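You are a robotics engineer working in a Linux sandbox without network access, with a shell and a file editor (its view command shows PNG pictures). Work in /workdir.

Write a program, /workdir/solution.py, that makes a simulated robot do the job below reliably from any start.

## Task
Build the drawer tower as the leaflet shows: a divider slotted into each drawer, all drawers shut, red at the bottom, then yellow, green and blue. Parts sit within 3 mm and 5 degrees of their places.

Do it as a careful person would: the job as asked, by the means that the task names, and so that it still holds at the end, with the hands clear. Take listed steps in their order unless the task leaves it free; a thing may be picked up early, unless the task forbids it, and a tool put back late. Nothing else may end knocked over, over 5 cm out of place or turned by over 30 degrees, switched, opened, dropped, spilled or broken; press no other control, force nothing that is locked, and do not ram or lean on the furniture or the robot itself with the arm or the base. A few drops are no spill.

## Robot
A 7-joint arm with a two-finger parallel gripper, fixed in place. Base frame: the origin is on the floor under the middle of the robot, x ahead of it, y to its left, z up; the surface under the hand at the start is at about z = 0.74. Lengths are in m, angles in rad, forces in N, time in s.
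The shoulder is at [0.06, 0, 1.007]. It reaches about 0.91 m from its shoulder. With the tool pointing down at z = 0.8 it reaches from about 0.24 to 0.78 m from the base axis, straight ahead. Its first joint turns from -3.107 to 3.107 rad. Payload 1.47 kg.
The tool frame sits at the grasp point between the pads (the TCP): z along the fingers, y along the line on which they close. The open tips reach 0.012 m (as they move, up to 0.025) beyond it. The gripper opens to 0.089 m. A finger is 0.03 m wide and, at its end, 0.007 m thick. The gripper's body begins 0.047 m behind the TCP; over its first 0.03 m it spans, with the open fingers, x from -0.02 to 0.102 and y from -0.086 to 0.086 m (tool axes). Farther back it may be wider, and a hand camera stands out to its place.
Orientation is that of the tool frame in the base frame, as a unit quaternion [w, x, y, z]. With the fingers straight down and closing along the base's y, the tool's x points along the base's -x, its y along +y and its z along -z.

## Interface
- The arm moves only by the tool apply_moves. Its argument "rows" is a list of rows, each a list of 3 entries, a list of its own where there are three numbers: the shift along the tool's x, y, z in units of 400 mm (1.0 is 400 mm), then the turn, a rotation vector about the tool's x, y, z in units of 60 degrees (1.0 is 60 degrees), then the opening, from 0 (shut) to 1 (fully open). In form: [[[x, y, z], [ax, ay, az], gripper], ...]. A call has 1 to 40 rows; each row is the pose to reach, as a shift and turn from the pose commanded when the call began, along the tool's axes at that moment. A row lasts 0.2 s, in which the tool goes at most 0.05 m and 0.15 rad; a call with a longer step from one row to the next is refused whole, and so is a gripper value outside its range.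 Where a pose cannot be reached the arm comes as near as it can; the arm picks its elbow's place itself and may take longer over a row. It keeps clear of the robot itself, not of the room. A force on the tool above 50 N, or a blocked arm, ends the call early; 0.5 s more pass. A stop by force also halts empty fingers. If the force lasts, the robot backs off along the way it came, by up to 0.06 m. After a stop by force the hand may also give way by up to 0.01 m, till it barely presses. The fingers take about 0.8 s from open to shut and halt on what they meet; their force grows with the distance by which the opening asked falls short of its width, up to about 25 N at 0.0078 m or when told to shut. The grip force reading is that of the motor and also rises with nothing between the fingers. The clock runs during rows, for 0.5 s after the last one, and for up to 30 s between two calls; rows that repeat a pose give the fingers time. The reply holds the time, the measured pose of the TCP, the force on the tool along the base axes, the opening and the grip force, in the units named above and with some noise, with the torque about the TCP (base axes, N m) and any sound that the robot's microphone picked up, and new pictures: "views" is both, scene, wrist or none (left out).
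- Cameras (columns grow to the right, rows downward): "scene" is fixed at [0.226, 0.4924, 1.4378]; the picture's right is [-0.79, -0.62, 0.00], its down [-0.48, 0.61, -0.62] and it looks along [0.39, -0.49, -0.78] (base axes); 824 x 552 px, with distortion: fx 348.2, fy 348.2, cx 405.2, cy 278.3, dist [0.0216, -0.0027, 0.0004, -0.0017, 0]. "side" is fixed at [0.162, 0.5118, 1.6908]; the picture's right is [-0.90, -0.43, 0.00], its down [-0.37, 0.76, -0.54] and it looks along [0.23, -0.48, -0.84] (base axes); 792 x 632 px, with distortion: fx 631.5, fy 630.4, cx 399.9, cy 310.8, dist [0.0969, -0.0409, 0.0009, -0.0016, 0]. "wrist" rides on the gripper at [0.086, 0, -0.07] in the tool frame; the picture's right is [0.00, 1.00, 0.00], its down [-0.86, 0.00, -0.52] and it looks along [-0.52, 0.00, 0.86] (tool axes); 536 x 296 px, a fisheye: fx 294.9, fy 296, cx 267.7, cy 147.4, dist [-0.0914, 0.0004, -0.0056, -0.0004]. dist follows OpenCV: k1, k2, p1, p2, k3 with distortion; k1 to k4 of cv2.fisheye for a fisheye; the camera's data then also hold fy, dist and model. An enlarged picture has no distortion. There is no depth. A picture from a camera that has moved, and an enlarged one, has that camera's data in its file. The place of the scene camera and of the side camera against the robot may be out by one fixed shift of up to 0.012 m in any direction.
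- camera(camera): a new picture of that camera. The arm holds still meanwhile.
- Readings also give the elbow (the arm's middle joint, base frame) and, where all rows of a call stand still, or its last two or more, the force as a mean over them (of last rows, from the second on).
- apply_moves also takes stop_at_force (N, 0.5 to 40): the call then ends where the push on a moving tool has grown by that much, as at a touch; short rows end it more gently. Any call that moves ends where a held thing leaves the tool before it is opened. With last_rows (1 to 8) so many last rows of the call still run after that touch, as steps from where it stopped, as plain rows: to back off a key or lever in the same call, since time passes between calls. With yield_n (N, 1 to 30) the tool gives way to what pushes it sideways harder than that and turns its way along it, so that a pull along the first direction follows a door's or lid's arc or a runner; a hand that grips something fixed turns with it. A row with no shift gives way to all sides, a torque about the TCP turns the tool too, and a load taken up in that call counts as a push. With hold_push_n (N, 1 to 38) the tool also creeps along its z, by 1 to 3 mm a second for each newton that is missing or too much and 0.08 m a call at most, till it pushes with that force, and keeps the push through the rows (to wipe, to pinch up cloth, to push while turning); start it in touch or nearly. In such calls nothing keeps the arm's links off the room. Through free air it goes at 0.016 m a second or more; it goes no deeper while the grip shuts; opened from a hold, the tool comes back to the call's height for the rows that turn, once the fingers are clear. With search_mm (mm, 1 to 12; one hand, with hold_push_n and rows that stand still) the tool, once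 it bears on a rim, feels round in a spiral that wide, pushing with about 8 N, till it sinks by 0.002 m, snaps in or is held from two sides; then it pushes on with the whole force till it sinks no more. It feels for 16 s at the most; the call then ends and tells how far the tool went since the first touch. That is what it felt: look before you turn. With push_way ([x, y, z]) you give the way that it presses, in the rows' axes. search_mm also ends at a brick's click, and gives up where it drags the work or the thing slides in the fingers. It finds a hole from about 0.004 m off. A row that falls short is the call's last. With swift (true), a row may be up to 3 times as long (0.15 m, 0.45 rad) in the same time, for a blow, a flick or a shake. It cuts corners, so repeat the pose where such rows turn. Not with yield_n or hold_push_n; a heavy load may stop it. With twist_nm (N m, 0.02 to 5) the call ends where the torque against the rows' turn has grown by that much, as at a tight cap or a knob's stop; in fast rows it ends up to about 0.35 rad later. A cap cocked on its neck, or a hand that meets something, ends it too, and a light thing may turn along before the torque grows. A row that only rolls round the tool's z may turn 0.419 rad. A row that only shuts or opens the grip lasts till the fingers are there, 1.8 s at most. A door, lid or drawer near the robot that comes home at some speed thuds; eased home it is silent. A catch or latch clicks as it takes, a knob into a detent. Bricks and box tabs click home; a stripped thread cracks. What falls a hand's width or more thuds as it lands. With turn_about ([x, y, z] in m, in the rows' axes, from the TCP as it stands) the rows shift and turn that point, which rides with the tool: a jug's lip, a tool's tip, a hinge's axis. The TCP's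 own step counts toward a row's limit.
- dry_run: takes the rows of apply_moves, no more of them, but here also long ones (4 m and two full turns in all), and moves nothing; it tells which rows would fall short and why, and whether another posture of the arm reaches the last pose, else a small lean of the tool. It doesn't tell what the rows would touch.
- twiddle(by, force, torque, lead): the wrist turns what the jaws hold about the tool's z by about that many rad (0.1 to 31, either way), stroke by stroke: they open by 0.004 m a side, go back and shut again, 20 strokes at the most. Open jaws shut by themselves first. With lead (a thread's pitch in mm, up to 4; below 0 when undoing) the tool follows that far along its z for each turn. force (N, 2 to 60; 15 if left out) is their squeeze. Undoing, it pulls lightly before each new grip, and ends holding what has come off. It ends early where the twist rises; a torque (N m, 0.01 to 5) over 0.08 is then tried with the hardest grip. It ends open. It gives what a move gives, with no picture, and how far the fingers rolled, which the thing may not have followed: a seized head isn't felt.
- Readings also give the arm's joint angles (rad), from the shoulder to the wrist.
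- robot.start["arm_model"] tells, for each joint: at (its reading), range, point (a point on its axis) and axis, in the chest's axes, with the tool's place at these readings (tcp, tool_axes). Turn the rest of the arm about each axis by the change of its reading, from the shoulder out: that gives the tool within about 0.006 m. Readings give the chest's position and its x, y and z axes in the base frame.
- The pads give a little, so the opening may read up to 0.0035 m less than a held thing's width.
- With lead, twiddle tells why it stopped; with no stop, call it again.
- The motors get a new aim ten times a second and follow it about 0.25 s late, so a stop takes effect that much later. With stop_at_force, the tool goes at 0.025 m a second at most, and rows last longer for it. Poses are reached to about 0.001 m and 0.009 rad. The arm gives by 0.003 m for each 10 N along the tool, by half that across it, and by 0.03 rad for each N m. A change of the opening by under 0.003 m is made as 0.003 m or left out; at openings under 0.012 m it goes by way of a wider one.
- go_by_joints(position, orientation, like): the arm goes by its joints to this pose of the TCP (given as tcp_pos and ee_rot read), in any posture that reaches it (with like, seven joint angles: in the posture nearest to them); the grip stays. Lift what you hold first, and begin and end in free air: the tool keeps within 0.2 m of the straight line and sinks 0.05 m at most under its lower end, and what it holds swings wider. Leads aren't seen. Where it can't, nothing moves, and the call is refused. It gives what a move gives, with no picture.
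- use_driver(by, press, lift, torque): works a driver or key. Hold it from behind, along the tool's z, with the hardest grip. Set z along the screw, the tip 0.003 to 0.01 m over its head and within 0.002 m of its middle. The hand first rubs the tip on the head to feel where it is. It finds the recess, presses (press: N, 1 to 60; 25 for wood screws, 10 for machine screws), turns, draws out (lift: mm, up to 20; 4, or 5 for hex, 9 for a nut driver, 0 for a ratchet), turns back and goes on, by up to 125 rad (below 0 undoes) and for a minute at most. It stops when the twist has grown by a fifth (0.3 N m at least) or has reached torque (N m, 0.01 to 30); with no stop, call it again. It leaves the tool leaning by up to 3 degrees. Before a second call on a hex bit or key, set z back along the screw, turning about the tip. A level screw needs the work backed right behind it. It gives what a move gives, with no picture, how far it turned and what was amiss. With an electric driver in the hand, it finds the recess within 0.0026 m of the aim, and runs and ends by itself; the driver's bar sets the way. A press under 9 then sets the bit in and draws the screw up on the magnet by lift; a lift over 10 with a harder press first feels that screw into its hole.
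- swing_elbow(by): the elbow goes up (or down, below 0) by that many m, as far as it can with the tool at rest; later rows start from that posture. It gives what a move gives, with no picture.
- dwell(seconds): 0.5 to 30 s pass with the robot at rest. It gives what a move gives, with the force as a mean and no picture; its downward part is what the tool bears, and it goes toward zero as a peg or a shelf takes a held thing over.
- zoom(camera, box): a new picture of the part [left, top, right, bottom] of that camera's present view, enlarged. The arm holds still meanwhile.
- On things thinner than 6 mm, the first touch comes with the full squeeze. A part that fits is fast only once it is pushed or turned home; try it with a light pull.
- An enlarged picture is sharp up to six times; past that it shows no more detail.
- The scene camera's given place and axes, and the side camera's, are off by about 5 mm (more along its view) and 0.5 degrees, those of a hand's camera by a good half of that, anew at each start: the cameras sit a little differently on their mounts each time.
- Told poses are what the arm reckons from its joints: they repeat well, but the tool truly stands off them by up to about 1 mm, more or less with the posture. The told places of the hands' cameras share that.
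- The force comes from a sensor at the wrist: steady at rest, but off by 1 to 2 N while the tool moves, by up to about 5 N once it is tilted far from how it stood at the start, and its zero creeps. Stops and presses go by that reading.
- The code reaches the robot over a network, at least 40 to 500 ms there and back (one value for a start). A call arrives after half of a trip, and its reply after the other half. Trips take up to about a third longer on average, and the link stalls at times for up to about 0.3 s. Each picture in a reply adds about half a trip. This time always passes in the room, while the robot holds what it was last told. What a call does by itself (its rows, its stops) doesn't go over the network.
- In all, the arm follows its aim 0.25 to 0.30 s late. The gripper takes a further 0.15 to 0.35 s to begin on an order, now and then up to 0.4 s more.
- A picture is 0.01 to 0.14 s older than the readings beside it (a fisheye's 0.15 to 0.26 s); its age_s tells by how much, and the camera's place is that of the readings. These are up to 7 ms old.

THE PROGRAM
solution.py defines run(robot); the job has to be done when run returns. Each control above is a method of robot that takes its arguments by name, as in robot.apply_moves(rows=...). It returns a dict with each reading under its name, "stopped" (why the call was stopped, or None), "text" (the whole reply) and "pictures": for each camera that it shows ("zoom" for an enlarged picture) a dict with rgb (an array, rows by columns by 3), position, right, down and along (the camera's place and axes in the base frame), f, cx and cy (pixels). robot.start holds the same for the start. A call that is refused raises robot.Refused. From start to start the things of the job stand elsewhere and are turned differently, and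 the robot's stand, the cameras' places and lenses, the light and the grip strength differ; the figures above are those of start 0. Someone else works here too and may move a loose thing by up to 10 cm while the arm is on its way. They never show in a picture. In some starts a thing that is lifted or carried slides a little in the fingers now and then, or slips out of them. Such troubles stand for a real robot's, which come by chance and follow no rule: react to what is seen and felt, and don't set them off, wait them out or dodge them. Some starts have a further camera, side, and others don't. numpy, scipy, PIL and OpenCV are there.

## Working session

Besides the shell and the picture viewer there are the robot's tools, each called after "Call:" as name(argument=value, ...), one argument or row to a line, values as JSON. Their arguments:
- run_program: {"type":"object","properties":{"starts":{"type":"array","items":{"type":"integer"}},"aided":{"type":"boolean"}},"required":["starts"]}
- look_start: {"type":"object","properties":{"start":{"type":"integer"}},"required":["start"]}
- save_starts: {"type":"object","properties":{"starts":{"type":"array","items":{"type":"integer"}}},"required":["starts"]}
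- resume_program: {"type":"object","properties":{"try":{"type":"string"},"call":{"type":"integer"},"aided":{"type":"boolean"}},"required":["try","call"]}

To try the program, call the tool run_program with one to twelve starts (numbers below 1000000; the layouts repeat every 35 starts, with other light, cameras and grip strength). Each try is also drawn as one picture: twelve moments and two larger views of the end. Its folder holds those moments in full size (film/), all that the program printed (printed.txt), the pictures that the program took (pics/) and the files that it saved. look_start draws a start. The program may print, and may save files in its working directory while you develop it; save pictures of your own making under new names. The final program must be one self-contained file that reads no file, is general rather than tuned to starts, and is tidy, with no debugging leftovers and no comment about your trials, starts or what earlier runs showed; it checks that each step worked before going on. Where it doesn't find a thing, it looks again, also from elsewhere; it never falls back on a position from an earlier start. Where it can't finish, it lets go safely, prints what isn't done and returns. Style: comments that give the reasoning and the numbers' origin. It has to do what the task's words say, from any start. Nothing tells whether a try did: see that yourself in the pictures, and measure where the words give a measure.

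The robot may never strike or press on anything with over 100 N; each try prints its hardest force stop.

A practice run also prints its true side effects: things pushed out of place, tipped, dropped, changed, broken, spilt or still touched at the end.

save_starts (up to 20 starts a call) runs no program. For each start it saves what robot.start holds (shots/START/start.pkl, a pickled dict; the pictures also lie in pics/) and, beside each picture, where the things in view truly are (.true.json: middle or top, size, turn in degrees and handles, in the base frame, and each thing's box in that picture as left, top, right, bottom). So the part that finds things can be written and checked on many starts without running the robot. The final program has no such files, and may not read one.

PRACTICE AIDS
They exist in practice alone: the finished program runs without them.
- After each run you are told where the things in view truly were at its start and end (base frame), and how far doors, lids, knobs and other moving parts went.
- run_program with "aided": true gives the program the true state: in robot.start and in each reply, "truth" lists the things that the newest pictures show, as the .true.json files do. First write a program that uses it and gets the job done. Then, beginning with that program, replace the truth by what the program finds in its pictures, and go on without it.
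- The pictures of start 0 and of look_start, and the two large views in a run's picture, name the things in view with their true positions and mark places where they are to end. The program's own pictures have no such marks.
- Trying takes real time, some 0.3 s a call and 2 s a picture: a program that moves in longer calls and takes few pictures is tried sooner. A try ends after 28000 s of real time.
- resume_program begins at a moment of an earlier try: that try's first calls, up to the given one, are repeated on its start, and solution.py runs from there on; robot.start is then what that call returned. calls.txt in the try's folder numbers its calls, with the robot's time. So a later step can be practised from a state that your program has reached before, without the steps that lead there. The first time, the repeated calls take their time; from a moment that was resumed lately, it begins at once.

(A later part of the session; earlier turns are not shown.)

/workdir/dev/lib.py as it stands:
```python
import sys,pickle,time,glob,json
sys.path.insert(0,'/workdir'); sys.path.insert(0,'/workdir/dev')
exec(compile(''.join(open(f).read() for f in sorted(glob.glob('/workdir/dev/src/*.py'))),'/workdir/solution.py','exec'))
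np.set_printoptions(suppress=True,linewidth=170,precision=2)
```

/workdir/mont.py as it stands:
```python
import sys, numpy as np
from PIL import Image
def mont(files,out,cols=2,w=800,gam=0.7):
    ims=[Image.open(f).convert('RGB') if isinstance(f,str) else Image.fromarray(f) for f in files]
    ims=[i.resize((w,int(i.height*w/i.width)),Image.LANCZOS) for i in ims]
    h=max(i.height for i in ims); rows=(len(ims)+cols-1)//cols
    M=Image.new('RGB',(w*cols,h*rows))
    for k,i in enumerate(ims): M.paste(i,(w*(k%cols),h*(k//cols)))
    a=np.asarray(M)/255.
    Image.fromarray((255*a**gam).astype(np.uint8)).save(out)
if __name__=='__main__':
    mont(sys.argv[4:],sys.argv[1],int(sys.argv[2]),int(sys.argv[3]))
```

```bash
cd /workdir; n=$(grep -n "DROP pull 12" runs/031_start45/log.txt | cut -d: -f1); sed -n "$n,\$p" runs/031_start45/log.txt | grep -E "^>|^PRINT|^DROP|sight|find_tower|build_in|feel/lower|shut_again d" | cut -c1-150 | head -120
```

```text
DROP pull 12
  t=890 _lower/build_in n=7 z=0.8768 err [ 0.7  0.2  0.   0.6  1.9 -2.6] F [-0.3, 0.2, -0.2] w 0.0024 j3 -0.02 j6 0.94 j7 0.71  
    fit v[136] build_in divider m=0.09 seen=0.33 f=1161 d [ 0.  -1.2 -0.1  2.8 -0.3  4.3]
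PRINT Setback: the divider does not sit in its place.
> regroup cpu 113
> search divider cpu 113
PRINT found w 0.52 m 0.57 n 0.70 s 0.57 c 0.05 k 2.0 tilt 0.01 [604.  78. 852.]
> survey cpu 120
    fit v[141, 142, 143, 144, 145, 146, 147, 148, 149, 150] find_tower frame m=0.64 seen=2.89 f=335 d [-0.6  0.4  0.   0.   0.   1.7]
> sight divider   ('grip', array([-0. , -0. , 38.4]), 0.0) cpu 132
  t=987 grip/sight n=2 z=1.0594 err [-0.2  0.5 -0.4  2.4  1.9  1.6] F [-0.4, 0.5, -0.3] w 0.0129 j3 -0.13 j6 1.18 j7 0.81  
    fit v[151] sight drawer m=0.63 seen=0.49 f=534 d [ -1.1 -12.6   0.    0.    0.   -3. ]
    fit v[151] sight drawer m=0.37 seen=0.43 f=534 d [-0.7  3.4  0.7  0.   0.  -2.3]
    fit v[151] sight drawer m=0.71 seen=0.50 f=534 d [0.3 0.1 0.7 0.  0.  0.7]
> pick divider  ('grip', array([-0. , -0. , 38.4]), 0.0) cpu 133
> build_in divider  cpu 133
    fit v[155] build_in drawer m=0.78 seen=0.17 f=785 d [ 0.4 -0.7  0.   0.   0.  -0. ]
  t=1018 feel/lower n=6 z=0.9128 err [ 0.   0.1 -0.7  1.3 -0.4 -0.1] F [-0.6, 0.4, -0.5] w 0.0024 j3 -0.09 j6 1.03 j7 -2.45  
  t=1021 feel/lower n=10 z=0.9066 err [ 0.6  0.4 34.1  1.3 -0.4 -0.3] F [-0.5, 0.3, 0.1] w 0.0024 j3 -0.09 j6 1.01 j7 -2.45 stopped in row 3: the forc
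  t=1024 feel/lower n=1 z=0.9138 err [-0.3 -0.7  0.2  1.3 -0.4 -0.3] F [-0.6, 0.5, -0.4] w 0.0024 j3 -0.09 j6 1.03 j7 -2.45  
  t=1027 feel/lower n=10 z=0.9065 err [ 0.2 -0.6 33.9  1.3 -0.4 -0.3] F [-0.4, 0.3, 0.2] w 0.0024 j3 -0.09 j6 1.01 j7 -2.45 stopped in row 3: the forc
  t=1030 feel/lower n=1 z=0.9129 err [-0.2  0.1 -0.7  1.3 -0.4 -0.3] F [-0.4, 0.4, -0.2] w 0.0024 j3 -0.09 j6 1.02 j7 -2.45  
  t=1033 feel/lower n=10 z=0.9067 err [ 0.1 -0.3 34.1  1.3 -0.4  0.1] F [-0.4, 0.3, 0.2] w 0.0024 j3 -0.09 j6 1.01 j7 -2.45 stopped in row 3: the forc
  t=1036 feel/lower n=1 z=0.9140 err [-0.6  0.9  0.3  1.3 -0.4  0.1] F [-0.3, 0.6, -0.3] w 0.0024 j3 -0.09 j6 1.03 j7 -2.45  
  t=1039 feel/lower n=10 z=0.9064 err [-0.2  0.6 33.7  1.3 -0.4  0.1] F [-0.6, 0.5, 0.5] w 0.0024 j3 -0.08 j6 1.01 j7 -2.45 stopped in row 3: the forc
  t=1041 feel/lower n=1 z=0.9136 err [ 0.3  0.1 -0.1  1.3 -0.4  0.1] F [-0.2, 0.5, -0.4] w 0.0024 j3 -0.08 j6 1.03 j7 -2.45  
  t=1044 feel/lower n=10 z=0.9066 err [ 0.3  0.2 33.9  1.3 -0.4  0.1] F [-0.7, 0.4, 0.2] w 0.0024 j3 -0.08 j6 1.01 j7 -2.45 stopped in row 3: the forc
  t=1047 feel/lower n=1 z=0.9136 err [ 0.1 -0.3 -0.1  1.3 -0.4  0.1] F [-0.4, 0.4, -0.6] w 0.0024 j3 -0.08 j6 1.03 j7 -2.44  
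  t=1050 feel/lower n=10 z=0.9065 err [-0.  -0.5 33.8  1.3 -0.4  0.1] F [-0.7, 0.5, 0.3] w 0.0024 j3 -0.08 j6 1.01 j7 -2.44 stopped in row 3: the forc
  t=1053 feel/lower n=1 z=0.9138 err [-0.2  0.5  0.1  1.3 -0.4  0.1] F [-0.8, 0.4, -0.3] w 0.0024 j3 -0.08 j6 1.03 j7 -2.45  
  t=1056 feel/lower n=10 z=0.9067 err [ 0.3  0.3 34.   1.3 -0.4  0.1] F [-0.5, 0.0, 0.1] w 0.0024 j3 -0.07 j6 1.01 j7 -2.45 stopped in row 3: the forc
  t=1059 feel/lower n=1 z=0.9131 err [ 0.2  0.2 -0.6  1.3 -0.4  0.1] F [-0.4, 0.5, -0.7] w 0.0024 j3 -0.07 j6 1.03 j7 -2.44  
  t=1062 feel/lower n=10 z=0.9066 err [-0.1  0.2 33.9  1.3 -0.4 -0.1] F [-0.5, 0.4, 0.0] w 0.0024 j3 -0.07 j6 1.01 j7 -2.44 stopped in row 3: the forc
  t=1065 feel/lower n=1 z=0.9139 err [ 0.   0.   0.2  1.3 -0.4 -0.1] F [-0.4, 0.5, -0.7] w 0.0024 j3 -0.07 j6 1.03 j7 -2.44  
  t=1068 feel/lower n=10 z=0.9065 err [ 0.1  0.  33.8  1.3 -0.4 -0.1] F [-0.2, 0.2, -0.1] w 0.0024 j3 -0.07 j6 1.01 j7 -2.44 stopped in row 3: the for
  t=1071 feel/lower n=1 z=0.9134 err [ 0.6  0.4 -0.3  1.3 -0.4 -0.1] F [-0.3, 0.5, -0.5] w 0.0024 j3 -0.07 j6 1.03 j7 -2.44  
  t=1074 feel/lower n=10 z=0.9064 err [-0.4  0.1 33.7  1.3 -0.4 -0.1] F [-0.6, 0.5, -0.1] w 0.0024 j3 -0.07 j6 1.01 j7 -2.44 stopped in row 3: the for
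  t=1076 feel/lower n=1 z=0.9140 err [ 0.5  0.1  0.3  1.3 -0.4 -0.1] F [-0.5, 0.3, -0.3] w 0.0024 j3 -0.06 j6 1.03 j7 -2.44  
  t=1080 feel/lower n=10 z=0.9065 err [ 0.   0.4 33.8  1.3 -0.4 -0.1] F [-0.3, 0.4, -0.5] w 0.0024 j3 -0.06 j6 1.01 j7 -2.44 stopped in row 3: the for
  t=1082 feel/lower n=2 z=0.9132 err [ 0.4 -1.1 -0.5  1.3 -0.4 -0.1] F [-0.5, 0.6, -0.6] w 0.0024 j3 -0.06 j6 1.03 j7 -2.45  
  t=1087 feel/lower n=10 z=0.8765 err [ 0.8 -0.5  3.8  1.3 -0.4 -0.1] F [-0.6, 0.7, -0.3] w 0.0024 j3 -0.05 j6 0.94 j7 -2.45 stopped in row 10: the fo
DROP pull 0
  t=1089 _lower/build_in n=2 z=0.8775 err [-0.8  0.2  0.   1.3 -0.4 -0.1] F [-0.6, 0.7, -0.7] w 0.0024 j3 -0.05 j6 0.94 j7 -2.45  
    fit v[180] build_in divider m=0.81 seen=0.34 f=935 d [ 0.3 -0.2  0.2  0.6 -0.4  0.6]
> sight frame   ('grip', array([-45.6,   0. ,  42.5]), 0.0) cpu 136
  t=1094 grip/sight n=2 z=0.9224 err [-0.5  0.1 -0.2  1.3 -0.4 -0.1] F [-0.5, 0.5, -0.7] w 0.0129 j3 -0.05 j6 1.05 j7 -2.44  
    fit v[181] sight frame m=0.63 seen=0.47 f=662 d [0.6 5.7 0.  0.  0.  5.9]
    fit v[181] sight frame m=0.63 seen=0.44 f=662 d [ 0.7 -0.4 -0.6  0.   0.   5.3]
    fit v[181] sight frame m=0.63 seen=0.45 f=662 d [ 0.1 -0.1 -0.6  0.   0.  -0.2]
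    fit v[181] shut_again drawer m=0.71 seen=0.47 f=662 d [-0.2  4.8 -0.2  0.   0.  -3.4]
    fit v[181] shut_again drawer m=0.44 seen=0.60 f=662 d [-0.2  4.8 -0.1  0.   0.  -2.7]
> pick frame  ('grip', array([-45.6,   0. ,  42.5]), 0.0) cpu 137
> build_in frame  cpu 138
    fit v[185] build_in frame m=0.56 seen=0.19 f=392 d [-0.1 -2.7  0.   0.   0.   0.7]
  t=1140 feel/lower n=6 z=0.9271 err [-0.4  0.1 -0.9  2.6 -2.8 -1.3] F [-0.4, 0.6, -1.1] w 0.0027 j3 -0.51 j6 1.13 j7 2.08  
  t=1144 feel/lower n=4 z=0.9208 err [ 0.2  0.5 10.7  3.9 -4.8 -1. ] F [-0.7, 0.6, 0.0] w 0.0027 j3 -0.51 j6 1.12 j7 2.08 stopped in row 3: the force 
  t=1146 feel/lower n=1 z=0.9277 err [ 0.5  0.  -0.   2.6 -2.8 -0.7] F [-0.4, 0.8, -1.5] w 0.0027 j3 -0.51 j6 1.13 j7 2.08  
  t=1150 feel/lower n=4 z=0.9208 err [-0.2  0.2 10.8  3.2 -3.2 -1.2] F [-0.6, 0.8, -0.1] w 0.0027 j3 -0.51 j6 1.11 j7 2.08 stopped in row 3: the force
  t=1153 feel/lower n=1 z=0.9276 err [-0.1  0.2 -0.2  3.9 -3.6 -0.9] F [-0.4, 0.8, -1.1] w 0.0027 j3 -0.51 j6 1.13 j7 2.09  
  t=1156 feel/lower n=4 z=0.9207 err [ 0.4  0.1 10.7  4.2 -5.  -1.2] F [-0.7, 0.7, 0.0] w 0.0027 j3 -0.51 j6 1.11 j7 2.08 stopped in row 3: the force 
  t=1159 feel/lower n=1 z=0.9272 err [-0.2  0.2 -0.6 -3.   0.1 -1. ] F [-0.5, 0.3, -1.1] w 0.0027 j3 -0.51 j6 1.14 j7 2.09  
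  t=1162 feel/lower n=4 z=0.9211 err [ 0.5 -0.5 11.4 -2.3 -1.6 -1. ] F [-0.9, 0.3, 0.4] w 0.0027 j3 -0.51 j6 1.12 j7 2.08 stopped in row 3: the force 
  t=1165 feel/lower n=1 z=0.9274 err [-0.5  0.4 -0.4 -3.1  0.1 -0.8] F [-0.8, 0.7, -1.4] w 0.0027 j3 -0.51 j6 1.13 j7 2.09  
  t=1168 feel/lower n=4 z=0.9209 err [-0.2  0.  11.  -3.1  0.1 -1. ] F [-1.0, 0.4, 0.1] w 0.0027 j3 -0.51 j6 1.12 j7 2.09 stopped in row 3: the force 
  t=1171 feel/lower n=1 z=0.9277 err [ 0.3  0.4 -0.  -2.2 -0.5 -1. ] F [-0.4, 0.6, -1.1] w 0.0027 j3 -0.51 j6 1.13 j7 2.10  
  t=1174 feel/lower n=4 z=0.9210 err [-0.5  0.6 10.9 -3.2  0.2 -1.3] F [-0.7, 0.6, 0.0] w 0.0027 j3 -0.50 j6 1.12 j7 2.09 stopped in row 3: the force 
  t=1178 feel/lower n=2 z=0.9278 err [-0.1 -0.6  0.  -1.2 -1.1 -0.9] F [-0.6, 0.5, -0.8] w 0.0027 j3 -0.50 j6 1.14 j7 2.09  
  t=1181 feel/lower n=4 z=0.9210 err [ 0.2 -0.3 10.9 -2.4 -0.3 -2.9] F [-0.4, 0.5, -0.2] w 0.0027 j3 -0.50 j6 1.13 j7 2.08 stopped in row 3: the force
  t=1184 feel/lower n=1 z=0.9277 err [ 0.7  0.2 -0.  -2.2 -0.4 -0.1] F [-0.4, 0.5, -1.1] w 0.0027 j3 -0.50 j6 1.14 j7 2.09  
  t=1187 feel/lower n=4 z=0.9210 err [ 0.1  0.  10.7 -2.8 -0.1 -1.1] F [-0.6, 0.4, 0.3] w 0.0027 j3 -0.50 j6 1.12 j7 2.09 stopped in row 4: the force 
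  t=1190 feel/lower n=1 z=0.9274 err [-0.1  0.7 -0.3 -1.1 -1.2 -1.2] F [-0.5, 0.6, -0.7] w 0.0027 j3 -0.50 j6 1.13 j7 2.09  
  t=1193 feel/lower n=4 z=0.9211 err [ 0.6  0.5 11.4 -2.4 -0.4 -1.3] F [-1.0, 0.4, -0.2] w 0.0027 j3 -0.50 j6 1.12 j7 2.09 stopped in row 3: the force
  t=1196 feel/lower n=1 z=0.9282 err [-0.8 -0.5  0.4 -1.4 -1.  -0.8] F [-0.8, 0.5, -1.3] w 0.0027 j3 -0.50 j6 1.14 j7 2.09  
  t=1200 feel/lower n=4 z=0.9211 err [-0.  -0.  11.1 -1.9 -0.7 -1.4] F [-0.8, 0.6, -0.1] w 0.0027 j3 -0.50 j6 1.12 j7 2.09 stopped in row 3: the force
  t=1202 feel/lower n=2 z=0.9281 err [-0.6  0.1  0.1 -1.5 -1.  -0.8] F [-0.3, 0.4, -1.1] w 0.0027 j3 -0.50 j6 1.13 j7 2.10  
  t=1206 feel/lower n=4 z=0.9212 err [ 0.6  0.2 11.5 -2.1 -0.6 -1.3] F [-0.9, 1.0, 0.1] w 0.0027 j3 -0.50 j6 1.12 j7 2.10 stopped in row 3: the force 
  t=1209 feel/lower n=2 z=0.9272 err [-0.6  0.1 -0.8 -0.1 -1.9 -2.3] F [-0.3, 0.4, -0.7] w 0.0027 j3 -0.50 j6 1.14 j7 2.09  
  t=1212 feel/lower n=4 z=0.9210 err [-0.   0.2 11.4 -2.  -0.6  0.7] F [-0.9, 0.4, 0.0] w 0.0027 j3 -0.49 j6 1.13 j7 2.09 stopped in row 3: the force 
  t=1215 feel/lower n=2 z=0.9276 err [-0.2 -0.4 -0.2 -0.4 -1.6 -0.7] F [-0.5, 0.3, -0.9] w 0.0027 j3 -0.50 j6 1.14 j7 2.10  
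  t=1218 feel/lower n=4 z=0.9212 err [ 0.1  0.3 11.4 -1.5 -0.9 -1.3] F [-1.1, 0.4, 0.1] w 0.0027 j3 -0.49 j6 1.12 j7 2.10 stopped in row 3: the force 
  t=1221 feel/lower n=1 z=0.9277 err [-0.5 -0.7 -0.2 -1.  -1.3 -0.7] F [-0.7, 0.4, -1.1] w 0.0027 j3 -0.50 j6 1.14 j7 2.09  
  t=1224 feel/lower n=4 z=0.9210 err [-0.1  0.2 10.9 -1.8 -0.7 -0.8] F [-0.9, 0.4, 0.4] w 0.0027 j3 -0.49 j6 1.12 j7 2.09 stopped in row 3: the force 
PRINT Setback: the frame does not go into its place.
> regroup cpu 147
> put_down cpu 147
> park  cpu 147
> survey cpu 148
    fit v[216, 217, 218, 219, 220, 221, 222, 223, 224, 225] find_tower frame m=0.50 seen=2.76 f=335 d [-0.7 -3.   0.   0.   0.   0.7]
> sight frame   ('grip', array([-45.6,  -0. ,  42.5]), 0.0) cpu 164
  t=1313 grip/sight n=2 z=1.0599 err [-0.2 -0.1 -0.1  0.9  0.5  3.2] F [-0.5, 0.8, -0.5] w 0.0129 j3 -0.17 j6 1.18 j7 0.83  
    fit v[226] sight frame m=0.47 seen=0.44 f=661 d [ 0.1 -4.5  0.   0.   0.  -5.2]
    fit v[226] sight frame m=0.49 seen=0.46 f=661 d [ 0.2 -4.2 -0.4  0.   0.  -6. ]
    fit v[226] sight frame m=0.49 seen=0.46 f=661 d [ 0.1  0.2 -0.3  0.   0.  -0.7]
    fit v[226] shut_again drawer m=0.38 seen=0.65 f=661 d [-0.3  3.9  0.1  0.   0.   0.8]
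    fit v[226] shut_again drawer m=0.39 seen=0.54 f=661 d [-0.3  4.5  0.   0.   0.   0.8]
> sight frame   ('grip', array([-45.6,   0. ,  42.5]), 0.0) cpu 165
  t=1344 grip/sight n=2 z=0.9122 err [-0.2 -0.1  0.2 -0.  -0.   0.9] F [-0.6, 0.6, -0.5] w 0.0129 j3 -0.44 j6 1.15 j7 2.25  
    fit v[227] sight frame m=0.64 seen=0.49 f=662 d [0.5 8.2 0.  0.  0.  5.1]
    fit v[227] sight frame m=0.58 seen=0.46 f=662 d [ 0.5 -0.1  0.4  0.   0.   5. ]
    fit v[227] sight frame m=0.64 seen=0.49 f=662 d [-0.1  0.   0.3  0.   0.   0.1]
    fit v[227] shut_again drawer m=0.43 seen=0.52 f=662 d [-0.4  3.2 -0.   0.   0.  -1.5]
    fit v[227] shut_again drawer m=0.35 seen=0.60 f=662 d [-0.4  3.1 -0.   0.   0.  -1.4]
> pick frame  ('grip', array([-45.6,   0. ,  42.5]), 0.0) cpu 166
> build_in frame  cpu 167
    fit v[231] build_in frame m=0.38 seen=0.19 f=393 d [  1.6   0.1   0.    0.    0.  -20.8]
  t=1381 feel/lower n=6 z=0.9273 err [ 0.1  0.4 -0.7  0.  -2.1 -3.7] F [-0.7, 0.6, -1.1] w 0.0027 j3 -0.46 j6 1.14 j7 2.11  
  t=1391 feel/lower n=4 z=0.9208 err [ 0.4  0.2 10.8  2.6 -1.7 -3.4] F [-0.8, 0.5, -0.1] w 0.0027 j3 -0.49 j6 1.13 j7 2.10 stopped in row 3: the force
  t=1393 feel/lower n=1 z=0.9275 err [ 0.1  0.  -0.2  0.6 -2.5 -3.6] F [-0.7, 0.8, -1.1] w 0.0027 j3 -0.49 j6 1.14 j7 2.10  
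  t=1403 feel/lower n=4 z=0.9210 err [ 0.5  0.3 10.9  1.8 -4.4 -3.7] F [-1.0, 0.8, 0.2] w 0.0027 j3 -0.49 j6 1.12 j7 2.10 stopped in row 4: the force 
  t=1406 feel/lower n=1 z=0.9282 err [-0.3  0.   0.5  1.3 -4.1 -4. ] F [-0.9, 0.7, -1.0] w 0.0027 j3 -0.49 j6 1.14 j7 2.11  
  t=1416 feel/lower n=4 z=0.9208 err [-0.1 -0.4 10.6  0.3 -3.4 -4. ] F [-0.6, 0.5, 0.0] w 0.0027 j3 -0.49 j6 1.12 j7 2.10 stopped in row 3: the force 
  t=1419 feel/lower n=1 z=0.9276 err [-0.   0.3  0.   2.4 -1.6 -4.6] F [-0.8, 0.7, -1.1] w 0.0027 j3 -0.49 j6 1.14 j7 2.10  
  t=1425 feel/lower n=4 z=0.9211 err [ 0.6  0.  10.6  2.1 -1.3 -1. ] F [-0.7, 0.4, 0.5] w 0.0027 j3 -0.48 j6 1.13 j7 2.10 stopped in row 4: the force 
  t=1428 feel/lower n=1 z=0.9281 err [-0.3 -0.1 -0.1  2.9 -1.9 -2.1] F [-0.6, 0.6, -1.0] w 0.0027 j3 -0.49 j6 1.14 j7 2.10  
  t=1432 feel/lower n=4 z=0.9210 err [-0.1  0.1 11.1  2.4 -1.5 -1.9] F [-0.9, 0.5, -0.1] w 0.0027 j3 -0.48 j6 1.12 j7 2.10 stopped in row 3: the force
  t=1434 feel/lower n=1 z=0.9280 err [-0.3  0.5 -0.   1.  -2.7 -1.9] F [-0.6, 0.7, -1.0] w 0.0027 j3 -0.49 j6 1.14 j7 2.11  
  t=1438 feel/lower n=4 z=0.9209 err [-0.   0.3 10.5  3.5 -2.3 -2.8] F [-0.6, 0.6, 0.0] w 0.0027 j3 -0.48 j6 1.12 j7 2.10 stopped in row 3: the force 
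  t=1441 feel/lower n=2 z=0.9286 err [ 0.2  0.2  0.4  3.  -1.9 -2.4] F [-1.1, 0.8, -0.9] w 0.0027 j3 -0.48 j6 1.15 j7 2.10  
  t=1444 feel/lower n=4 z=0.9210 err [ 0.3 -0.7 10.7  2.7 -1.7 -2.1] F [-0.8, 1.0, -0.1] w 0.0027 j3 -0.48 j6 1.13 j7 2.09 stopped in row 3: the force
  t=1447 feel/lower n=1 z=0.9275 err [-0.2  0.5 -0.4  3.7 -2.4 -2. ] F [-0.9, 0.8, -1.2] w 0.0027 j3 -0.48 j6 1.14 j7 2.10  
```

```bash
cd /workdir; for d in runs/031*; do echo $d; grep -E "pick divider|^PRINT found|^DROP|^> build_in divider|feel/lower n=10" $d/log.txt | awk '/feel\/lower/{n++; next} {if(n) printf("   lowers %d\n", n); n=0; print}' | grep -v "^> " | cut -c1-130; done
```

```text
runs/031_start45
   lowers 1
DROP pull 1.6
   lowers 1
DROP pull 5
PRINT found w 0.57 m 0.64 n 0.76 s 0.53 c 0.05 k 2.0 tilt 0.02 [595.  76. 812.]
    fit v[95] pick divider m=0.77 seen=0.52 f=974 d [ 0.   0.2  0.  -0.  -0.   1. ]
   lowers 6
DROP pull 0
   lowers 1
DROP pull 12
PRINT found w 0.52 m 0.57 n 0.70 s 0.57 c 0.05 k 2.0 tilt 0.01 [604.  78. 852.]
    fit v[152] pick divider m=0.78 seen=0.52 f=972 d [-0.  -0.2  0.   0.   0.  -3.1]
   lowers 12
DROP pull 0
   lowers 1
DROP pull 2
runs/031_start46
   lowers 1
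DROP pull 1.6
   lowers 4
DROP pull 5
PRINT found w 0.54 m 0.61 n 0.72 s 0.53 c 0.05 k 2.0 tilt 0.01 [417. -59. 812.]
    fit v[83] pick divider m=0.87 seen=0.33 f=973 d [-0.  -0.2  0.   0.   0.  -0.7]
   lowers 14
PRINT found w 0.59 m 0.65 n 0.69 s 0.73 c 0.04 k 2.0 tilt 0.00 [497.   8. 754.]
    fit v[132] pick divider m=0.82 seen=0.51 f=972 d [-0.2 -0.  -0.  -0.  -0.   0.9]
   lowers 1
DROP pull 0
   lowers 1
DROP pull 12
PRINT found w 0.49 m 0.49 n 0.68 s 0.54 c 0.03 k 2.0 tilt 0.02 [417. -71. 852.]
    fit v[179] pick divider m=0.78 seen=0.33 f=973 d [-0.   0.6  0.  -0.   0.  -1.7]
   lowers 4
DROP pull 0
   lowers 1
DROP pull 2
runs/031_start47
   lowers 1
DROP pull 1.6
   lowers 1
DROP pull 5
   lowers 1
DROP pull 0
   lowers 1
DROP pull 12
PRINT found w 0.44 m 0.49 n 0.57 s 0.58 c 0.04 k 2.0 tilt 0.00 [522.  73. 893.]
PRINT found w 0.11 m 0.49 n 0.33 s 0.16 c 0.25 k 2.0 tilt 0.59 [417.  70. 827.]
PRINT found w 0.26 m 0.53 n 0.70 s 0.06 c 0.08 k 2.0 tilt 0.01 [522.  74. 893.]
PRINT found w 0.43 m 0.47 n 0.56 s 0.58 c 0.03 k 2.0 tilt 0.01 [522.  73. 893.]
PRINT found w -0.08 m 0.00 n 0.00 s 0.00 c 0.13 k 2.0 tilt 0.00 [ 316. -357.  758.]
    fit v[140] pick divider m=0.74 seen=0.34 f=968 d [ 0.2 -0.1 -0.  -0.   0.   2.1]
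   lowers 1
DROP pull 0
```

```bash
cd /workdir; n=$(grep -n "v\[83\] pick" runs/031_start46/log.txt | cut -d: -f1); sed -n "$((n-9)),$((n+45))p" runs/031_start46/log.txt | cut -c1-150; cd dev; python3 ov.py 031_start46 82 83 85 86 87 88
```

```text
> sight divider   ('grip', array([ 0. ,  0. , 38.4]), 0.0) cpu 88
  t=505 grip/sight n=2 z=1.0595 err [-0.1  0.  -0.3 -1.8 -2.7  2.3] F [-0.1, 0.7, -0.1] w 0.0132 j3 0.07 j6 1.15 j7 0.70  
  t=511 go/travel n=26 z=0.8962 err [ 0.3 -0.  -0.1  0.   0.  -2.6] F [-0.5, 0.2, -0.1] w 0.0132 j3 -0.01 j6 0.87 j7 -0.72  
    fit v[82] sight drawer m=0.75 seen=0.49 f=534 d [-0.8 -2.3  0.   0.   0.  -1.4]
    fit v[82] sight drawer m=0.74 seen=0.49 f=534 d [-0.6 -2.3  0.2  0.   0.  -1.2]
    fit v[82] sight drawer m=0.74 seen=0.49 f=534 d [0.1 0.  0.2 0.  0.  0.2]
> pick divider  ('grip', array([ 0. ,  0. , 38.4]), 0.0) cpu 88
  t=512 grip/pick n=2 z=0.8962 err [ 0.2 -0.  -0.1  0.   0.  -2.6] F [-0.5, 0.1, -0.2] w 0.0132 j3 -0.01 j6 0.87 j7 -0.72  
  t=514 go/travel n=6 z=0.8930 err [-0.1  0.2 -0.  -1.5 -4.5 -4. ] F [-0.4, 0.0, 0.3] w 0.0132 j3 -0.02 j6 0.87 j7 -0.72  
    fit v[83] pick divider m=0.87 seen=0.33 f=973 d [-0.  -0.2  0.   0.   0.  -0.7]
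  t=516 go/line n=2 z=0.8930 err [-0.1  0.3 -0.  -1.5 -4.5 -3.3] F [-0.5, -0.2, 0.3] w 0.0132 j3 -0.02 j6 0.87 j7 -0.72  
  t=520 feel/pick n=15 z=0.8365 err [ 0.1  0.   0.  -2.  -2.6 -3.3] F [-0.6, -0.1, -0.1] w 0.0132 j3 -0.02 j6 0.68 j7 -0.73  
  t=521 grip/pick n=2 z=0.8365 err [ 0.1 -0.1  0.  -1.5 -4.5 -3.3] F [-0.4, 0.0, 0.0] w 0.0024 j3 -0.02 j6 0.68 j7 -0.73  
    fit v[84] measure_load divider m=0.00 seen=0.00 f=780 d [-0. -0.  0. -0.  0. -0.]
  t=525 go/pick n=10 z=0.9136 err [ 0.3 -0.4  0.1 -1.5 -4.5 -3.3] F [-0.6, 0.1, 0.0] w 0.0024 j3 -0.02 j6 0.94 j7 -0.72  
    fit v[85] measure_load divider m=0.59 seen=0.19 f=780 d [-0.   0.5  0.   0.   0.   0.5]
> build_in divider  cpu 88
  t=527 go/travel n=6 z=0.8967 err [ 0.4  0.2  0.1 -2.2  4.6 -1.5] F [-0.6, 0.1, 0.1] w 0.0024 j3 -0.02 j6 0.88 j7 -0.72  
    fit v[86] measure_load divider m=0.63 seen=0.19 f=780 d [-0.   0.4  0.   0.   0.   0.4]
    fit v[86] build_in drawer m=0.87 seen=0.15 f=780 d [0.2 0.3 0.  0.  0.  0.5]
  t=529 go/line n=2 z=0.8967 err [ 0.4  0.1  0.1 -2.2  4.6 -1.6] F [-0.6, 0.0, 0.0] w 0.0024 j3 -0.02 j6 0.88 j7 -0.72  
  t=530 feel/lower n=6 z=0.8734 err [-0.5 -0.3 -0.2 -0.3  5.1 -1.6] F [-0.8, -0.1, 0.1] w 0.0024 j3 -0.03 j6 0.80 j7 -0.72  
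    fit v[87] measure_load divider m=0.73 seen=0.19 f=780 d [ 0.   0.2 -0.  -0.  -0.   0.2]
  t=532 go/line n=2 z=0.8706 err [-0.2 -0.3 -0.  -2.2  4.6 -1.8] F [-0.6, 0.1, 0.0] w 0.0024 j3 -0.03 j6 0.79 j7 -0.72  
  t=534 feel/lower n=10 z=0.8659 err [ 0.1  0.1 33.3 -2.2  4.6 -1.8] F [-0.7, 0.1, 0.5] w 0.0024 j3 -0.03 j6 0.77 j7 -0.72 stopped in row 3: the force
    fit v[88] measure_load divider m=0.72 seen=0.19 f=780 d [ 0.  -0.3  0.  -0.   0.  -0.4]
  t=535 go/line n=2 z=0.8742 err [-0.5 -0.4  0.6 -2.2  4.6 -1.8] F [-0.6, -0.1, -0.3] w 0.0024 j3 -0.03 j6 0.80 j7 -0.72  
  t=536 feel/lower n=1 z=0.8741 err [-0.3 -0.3  0.5 -2.2  4.6 -1.8] F [-0.6, -0.1, -0.3] w 0.0024 j3 -0.03 j6 0.80 j7 -0.72  
    fit v[89] measure_load divider m=0.71 seen=0.19 f=780 d [ 0.   0.4 -0.   0.   0.   0.4]
  t=538 go/line n=2 z=0.8707 err [-0.2 -0.2  0.1 -0.3  5.1 -1.8] F [-0.5, -0.1, 0.2] w 0.0024 j3 -0.03 j6 0.79 j7 -0.72  
  t=539 feel/lower n=10 z=0.8658 err [ 0.3 -0.5 33.2 -2.2  4.6 -1.8] F [-0.7, 0.1, 0.8] w 0.0024 j3 -0.03 j6 0.77 j7 -0.72 stopped in row 3: the force
    fit v[90] measure_load divider m=0.72 seen=0.19 f=780 d [-0.   0.3  0.  -0.  -0.   0.2]
  t=541 go/line n=2 z=0.8740 err [-0.8  0.1  0.4 -2.2  4.6 -1.8] F [-0.6, 0.1, 0.0] w 0.0024 j3 -0.03 j6 0.80 j7 -0.72  
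  t=542 feel/lower n=1 z=0.8738 err [-0.1 -0.   0.2 -0.3  5.1 -1.8] F [-0.7, -0.1, -0.2] w 0.0024 j3 -0.03 j6 0.80 j7 -0.72  
    fit v[91] measure_load divider m=0.72 seen=0.19 f=780 d [ 0.   0.2  0.  -0.  -0.   0.1]
  t=543 go/line n=2 z=0.8705 err [-0.3  0.7 -0.1 -2.2  4.6 -1.8] F [-0.5, 0.2, 0.0] w 0.0024 j3 -0.03 j6 0.79 j7 -0.72  
  t=545 feel/lower n=10 z=0.8659 err [ 0.6  0.4 33.3 -2.2  4.6 -1.8] F [-0.2, 0.0, 0.3] w 0.0024 j3 -0.03 j6 0.77 j7 -0.72 stopped in row 3: the force
    fit v[92] measure_load divider m=0.74 seen=0.18 f=780 d [-0.   0.5  0.   0.  -0.   0.6]
  t=546 go/line n=2 z=0.8734 err [-0.4  0.  -0.2 -0.3  5.1 -1.8] F [-0.4, -0.1, -0.2] w 0.0024 j3 -0.03 j6 0.80 j7 -0.72  
  t=547 feel/lower n=1 z=0.8735 err [-0.4  0.2 -0.1 -1.6  2.6 -1.4] F [-0.6, -0.2, -0.1] w 0.0024 j3 -0.03 j6 0.80 j7 -0.72  
    fit v[93] measure_load divider m=0.71 seen=0.19 f=780 d [-0.   0.4  0.  -0.   0.   0.5]
  t=549 go/line n=2 z=0.8703 err [-0.5  0.4 -0.3 -2.2  4.6 -1.4] F [-0.5, 0.1, -0.1] w 0.0024 j3 -0.03 j6 0.79 j7 -0.72  
  t=550 feel/lower n=10 z=0.8654 err [-0.1  0.4 32.8 -2.2  4.6 -1.4] F [-0.2, -0.4, 0.8] w 0.0024 j3 -0.03 j6 0.77 j7 -0.72 stopped in row 3: the forc
    fit v[94] measure_load divider m=0.69 seen=0.19 f=780 d [ 0.   0.2  0.  -0.   0.   0.2]
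  t=552 go/line n=2 z=0.8742 err [-0.3  0.   0.6 -2.2  4.6 -1.4] F [-0.4, -0.3, -0.2] w 0.0024 j3 -0.03 j6 0.80 j7 -0.72  
  t=553 feel/lower n=1 z=0.8736 err [ 0.1 -0.6 -0.  -0.3  5.1 -1.4] F [-0.4, -0.1, -0.2] w 0.0024 j3 -0.03 j6 0.80 j7 -0.72  
    fit v[95] measure_load divider m=0.71 seen=0.19 f=780 d [ 0.   1.1  0.  -0.  -0.   1.2]
  t=554 go/line n=2 z=0.8706 err [-0.5  0.1 -0.  -2.2  4.6 -1.4] F [-0.5, -0.1, 0.1] w 0.0024 j3 -0.03 j6 0.79 j7 -0.72  
  t=556 feel/lower n=10 z=0.8655 err [ 0.   0.1 32.9 -2.2  4.6 -1.4] F [-0.2, 0.3, 0.3] w 0.0024 j3 -0.03 j6 0.77 j7 -0.72 stopped in row 3: the force
    fit v[96] measure_load divider m=0.71 seen=0.20 f=780 d [ 0.   0.2  0.  -0.   0.   0.2]
  t=557 go/line n=2 z=0.8733 err [-0.8 -0.1 -0.3 -2.2  4.6 -1.4] F [-0.6, -0.1, 0.1] w 0.0024 j3 -0.03 j6 0.80 j7 -0.72  
  t=558 feel/lower n=1 z=0.8732 err [ 0.  -0.5 -0.4 -0.3  5.1 -1.4] F [-0.3, -0.1, 0.0] w 0.0024 j3 -0.03 j6 0.80 j7 -0.72  
    fit v[97] measure_load divider m=0.72 seen=0.19 f=780 d [0.  0.2 0.  0.  0.  0.2]
  t=560 go/line n=2 z=0.8711 err [ 0.1 -0.4  0.5 -2.2  4.6 -1.4] F [-0.7, -0.1, 0.2] w 0.0024 j3 -0.03 j6 0.79 j7 -0.72  
  t=561 feel/lower n=10 z=0.8652 err [ 0.6 -0.7 32.6 -0.3  5.1 -1.4] F [-0.1, -0.2, 0.5] w 0.0024 j3 -0.03 j6 0.77 j7 -0.72 stopped in row 3: the forc
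```

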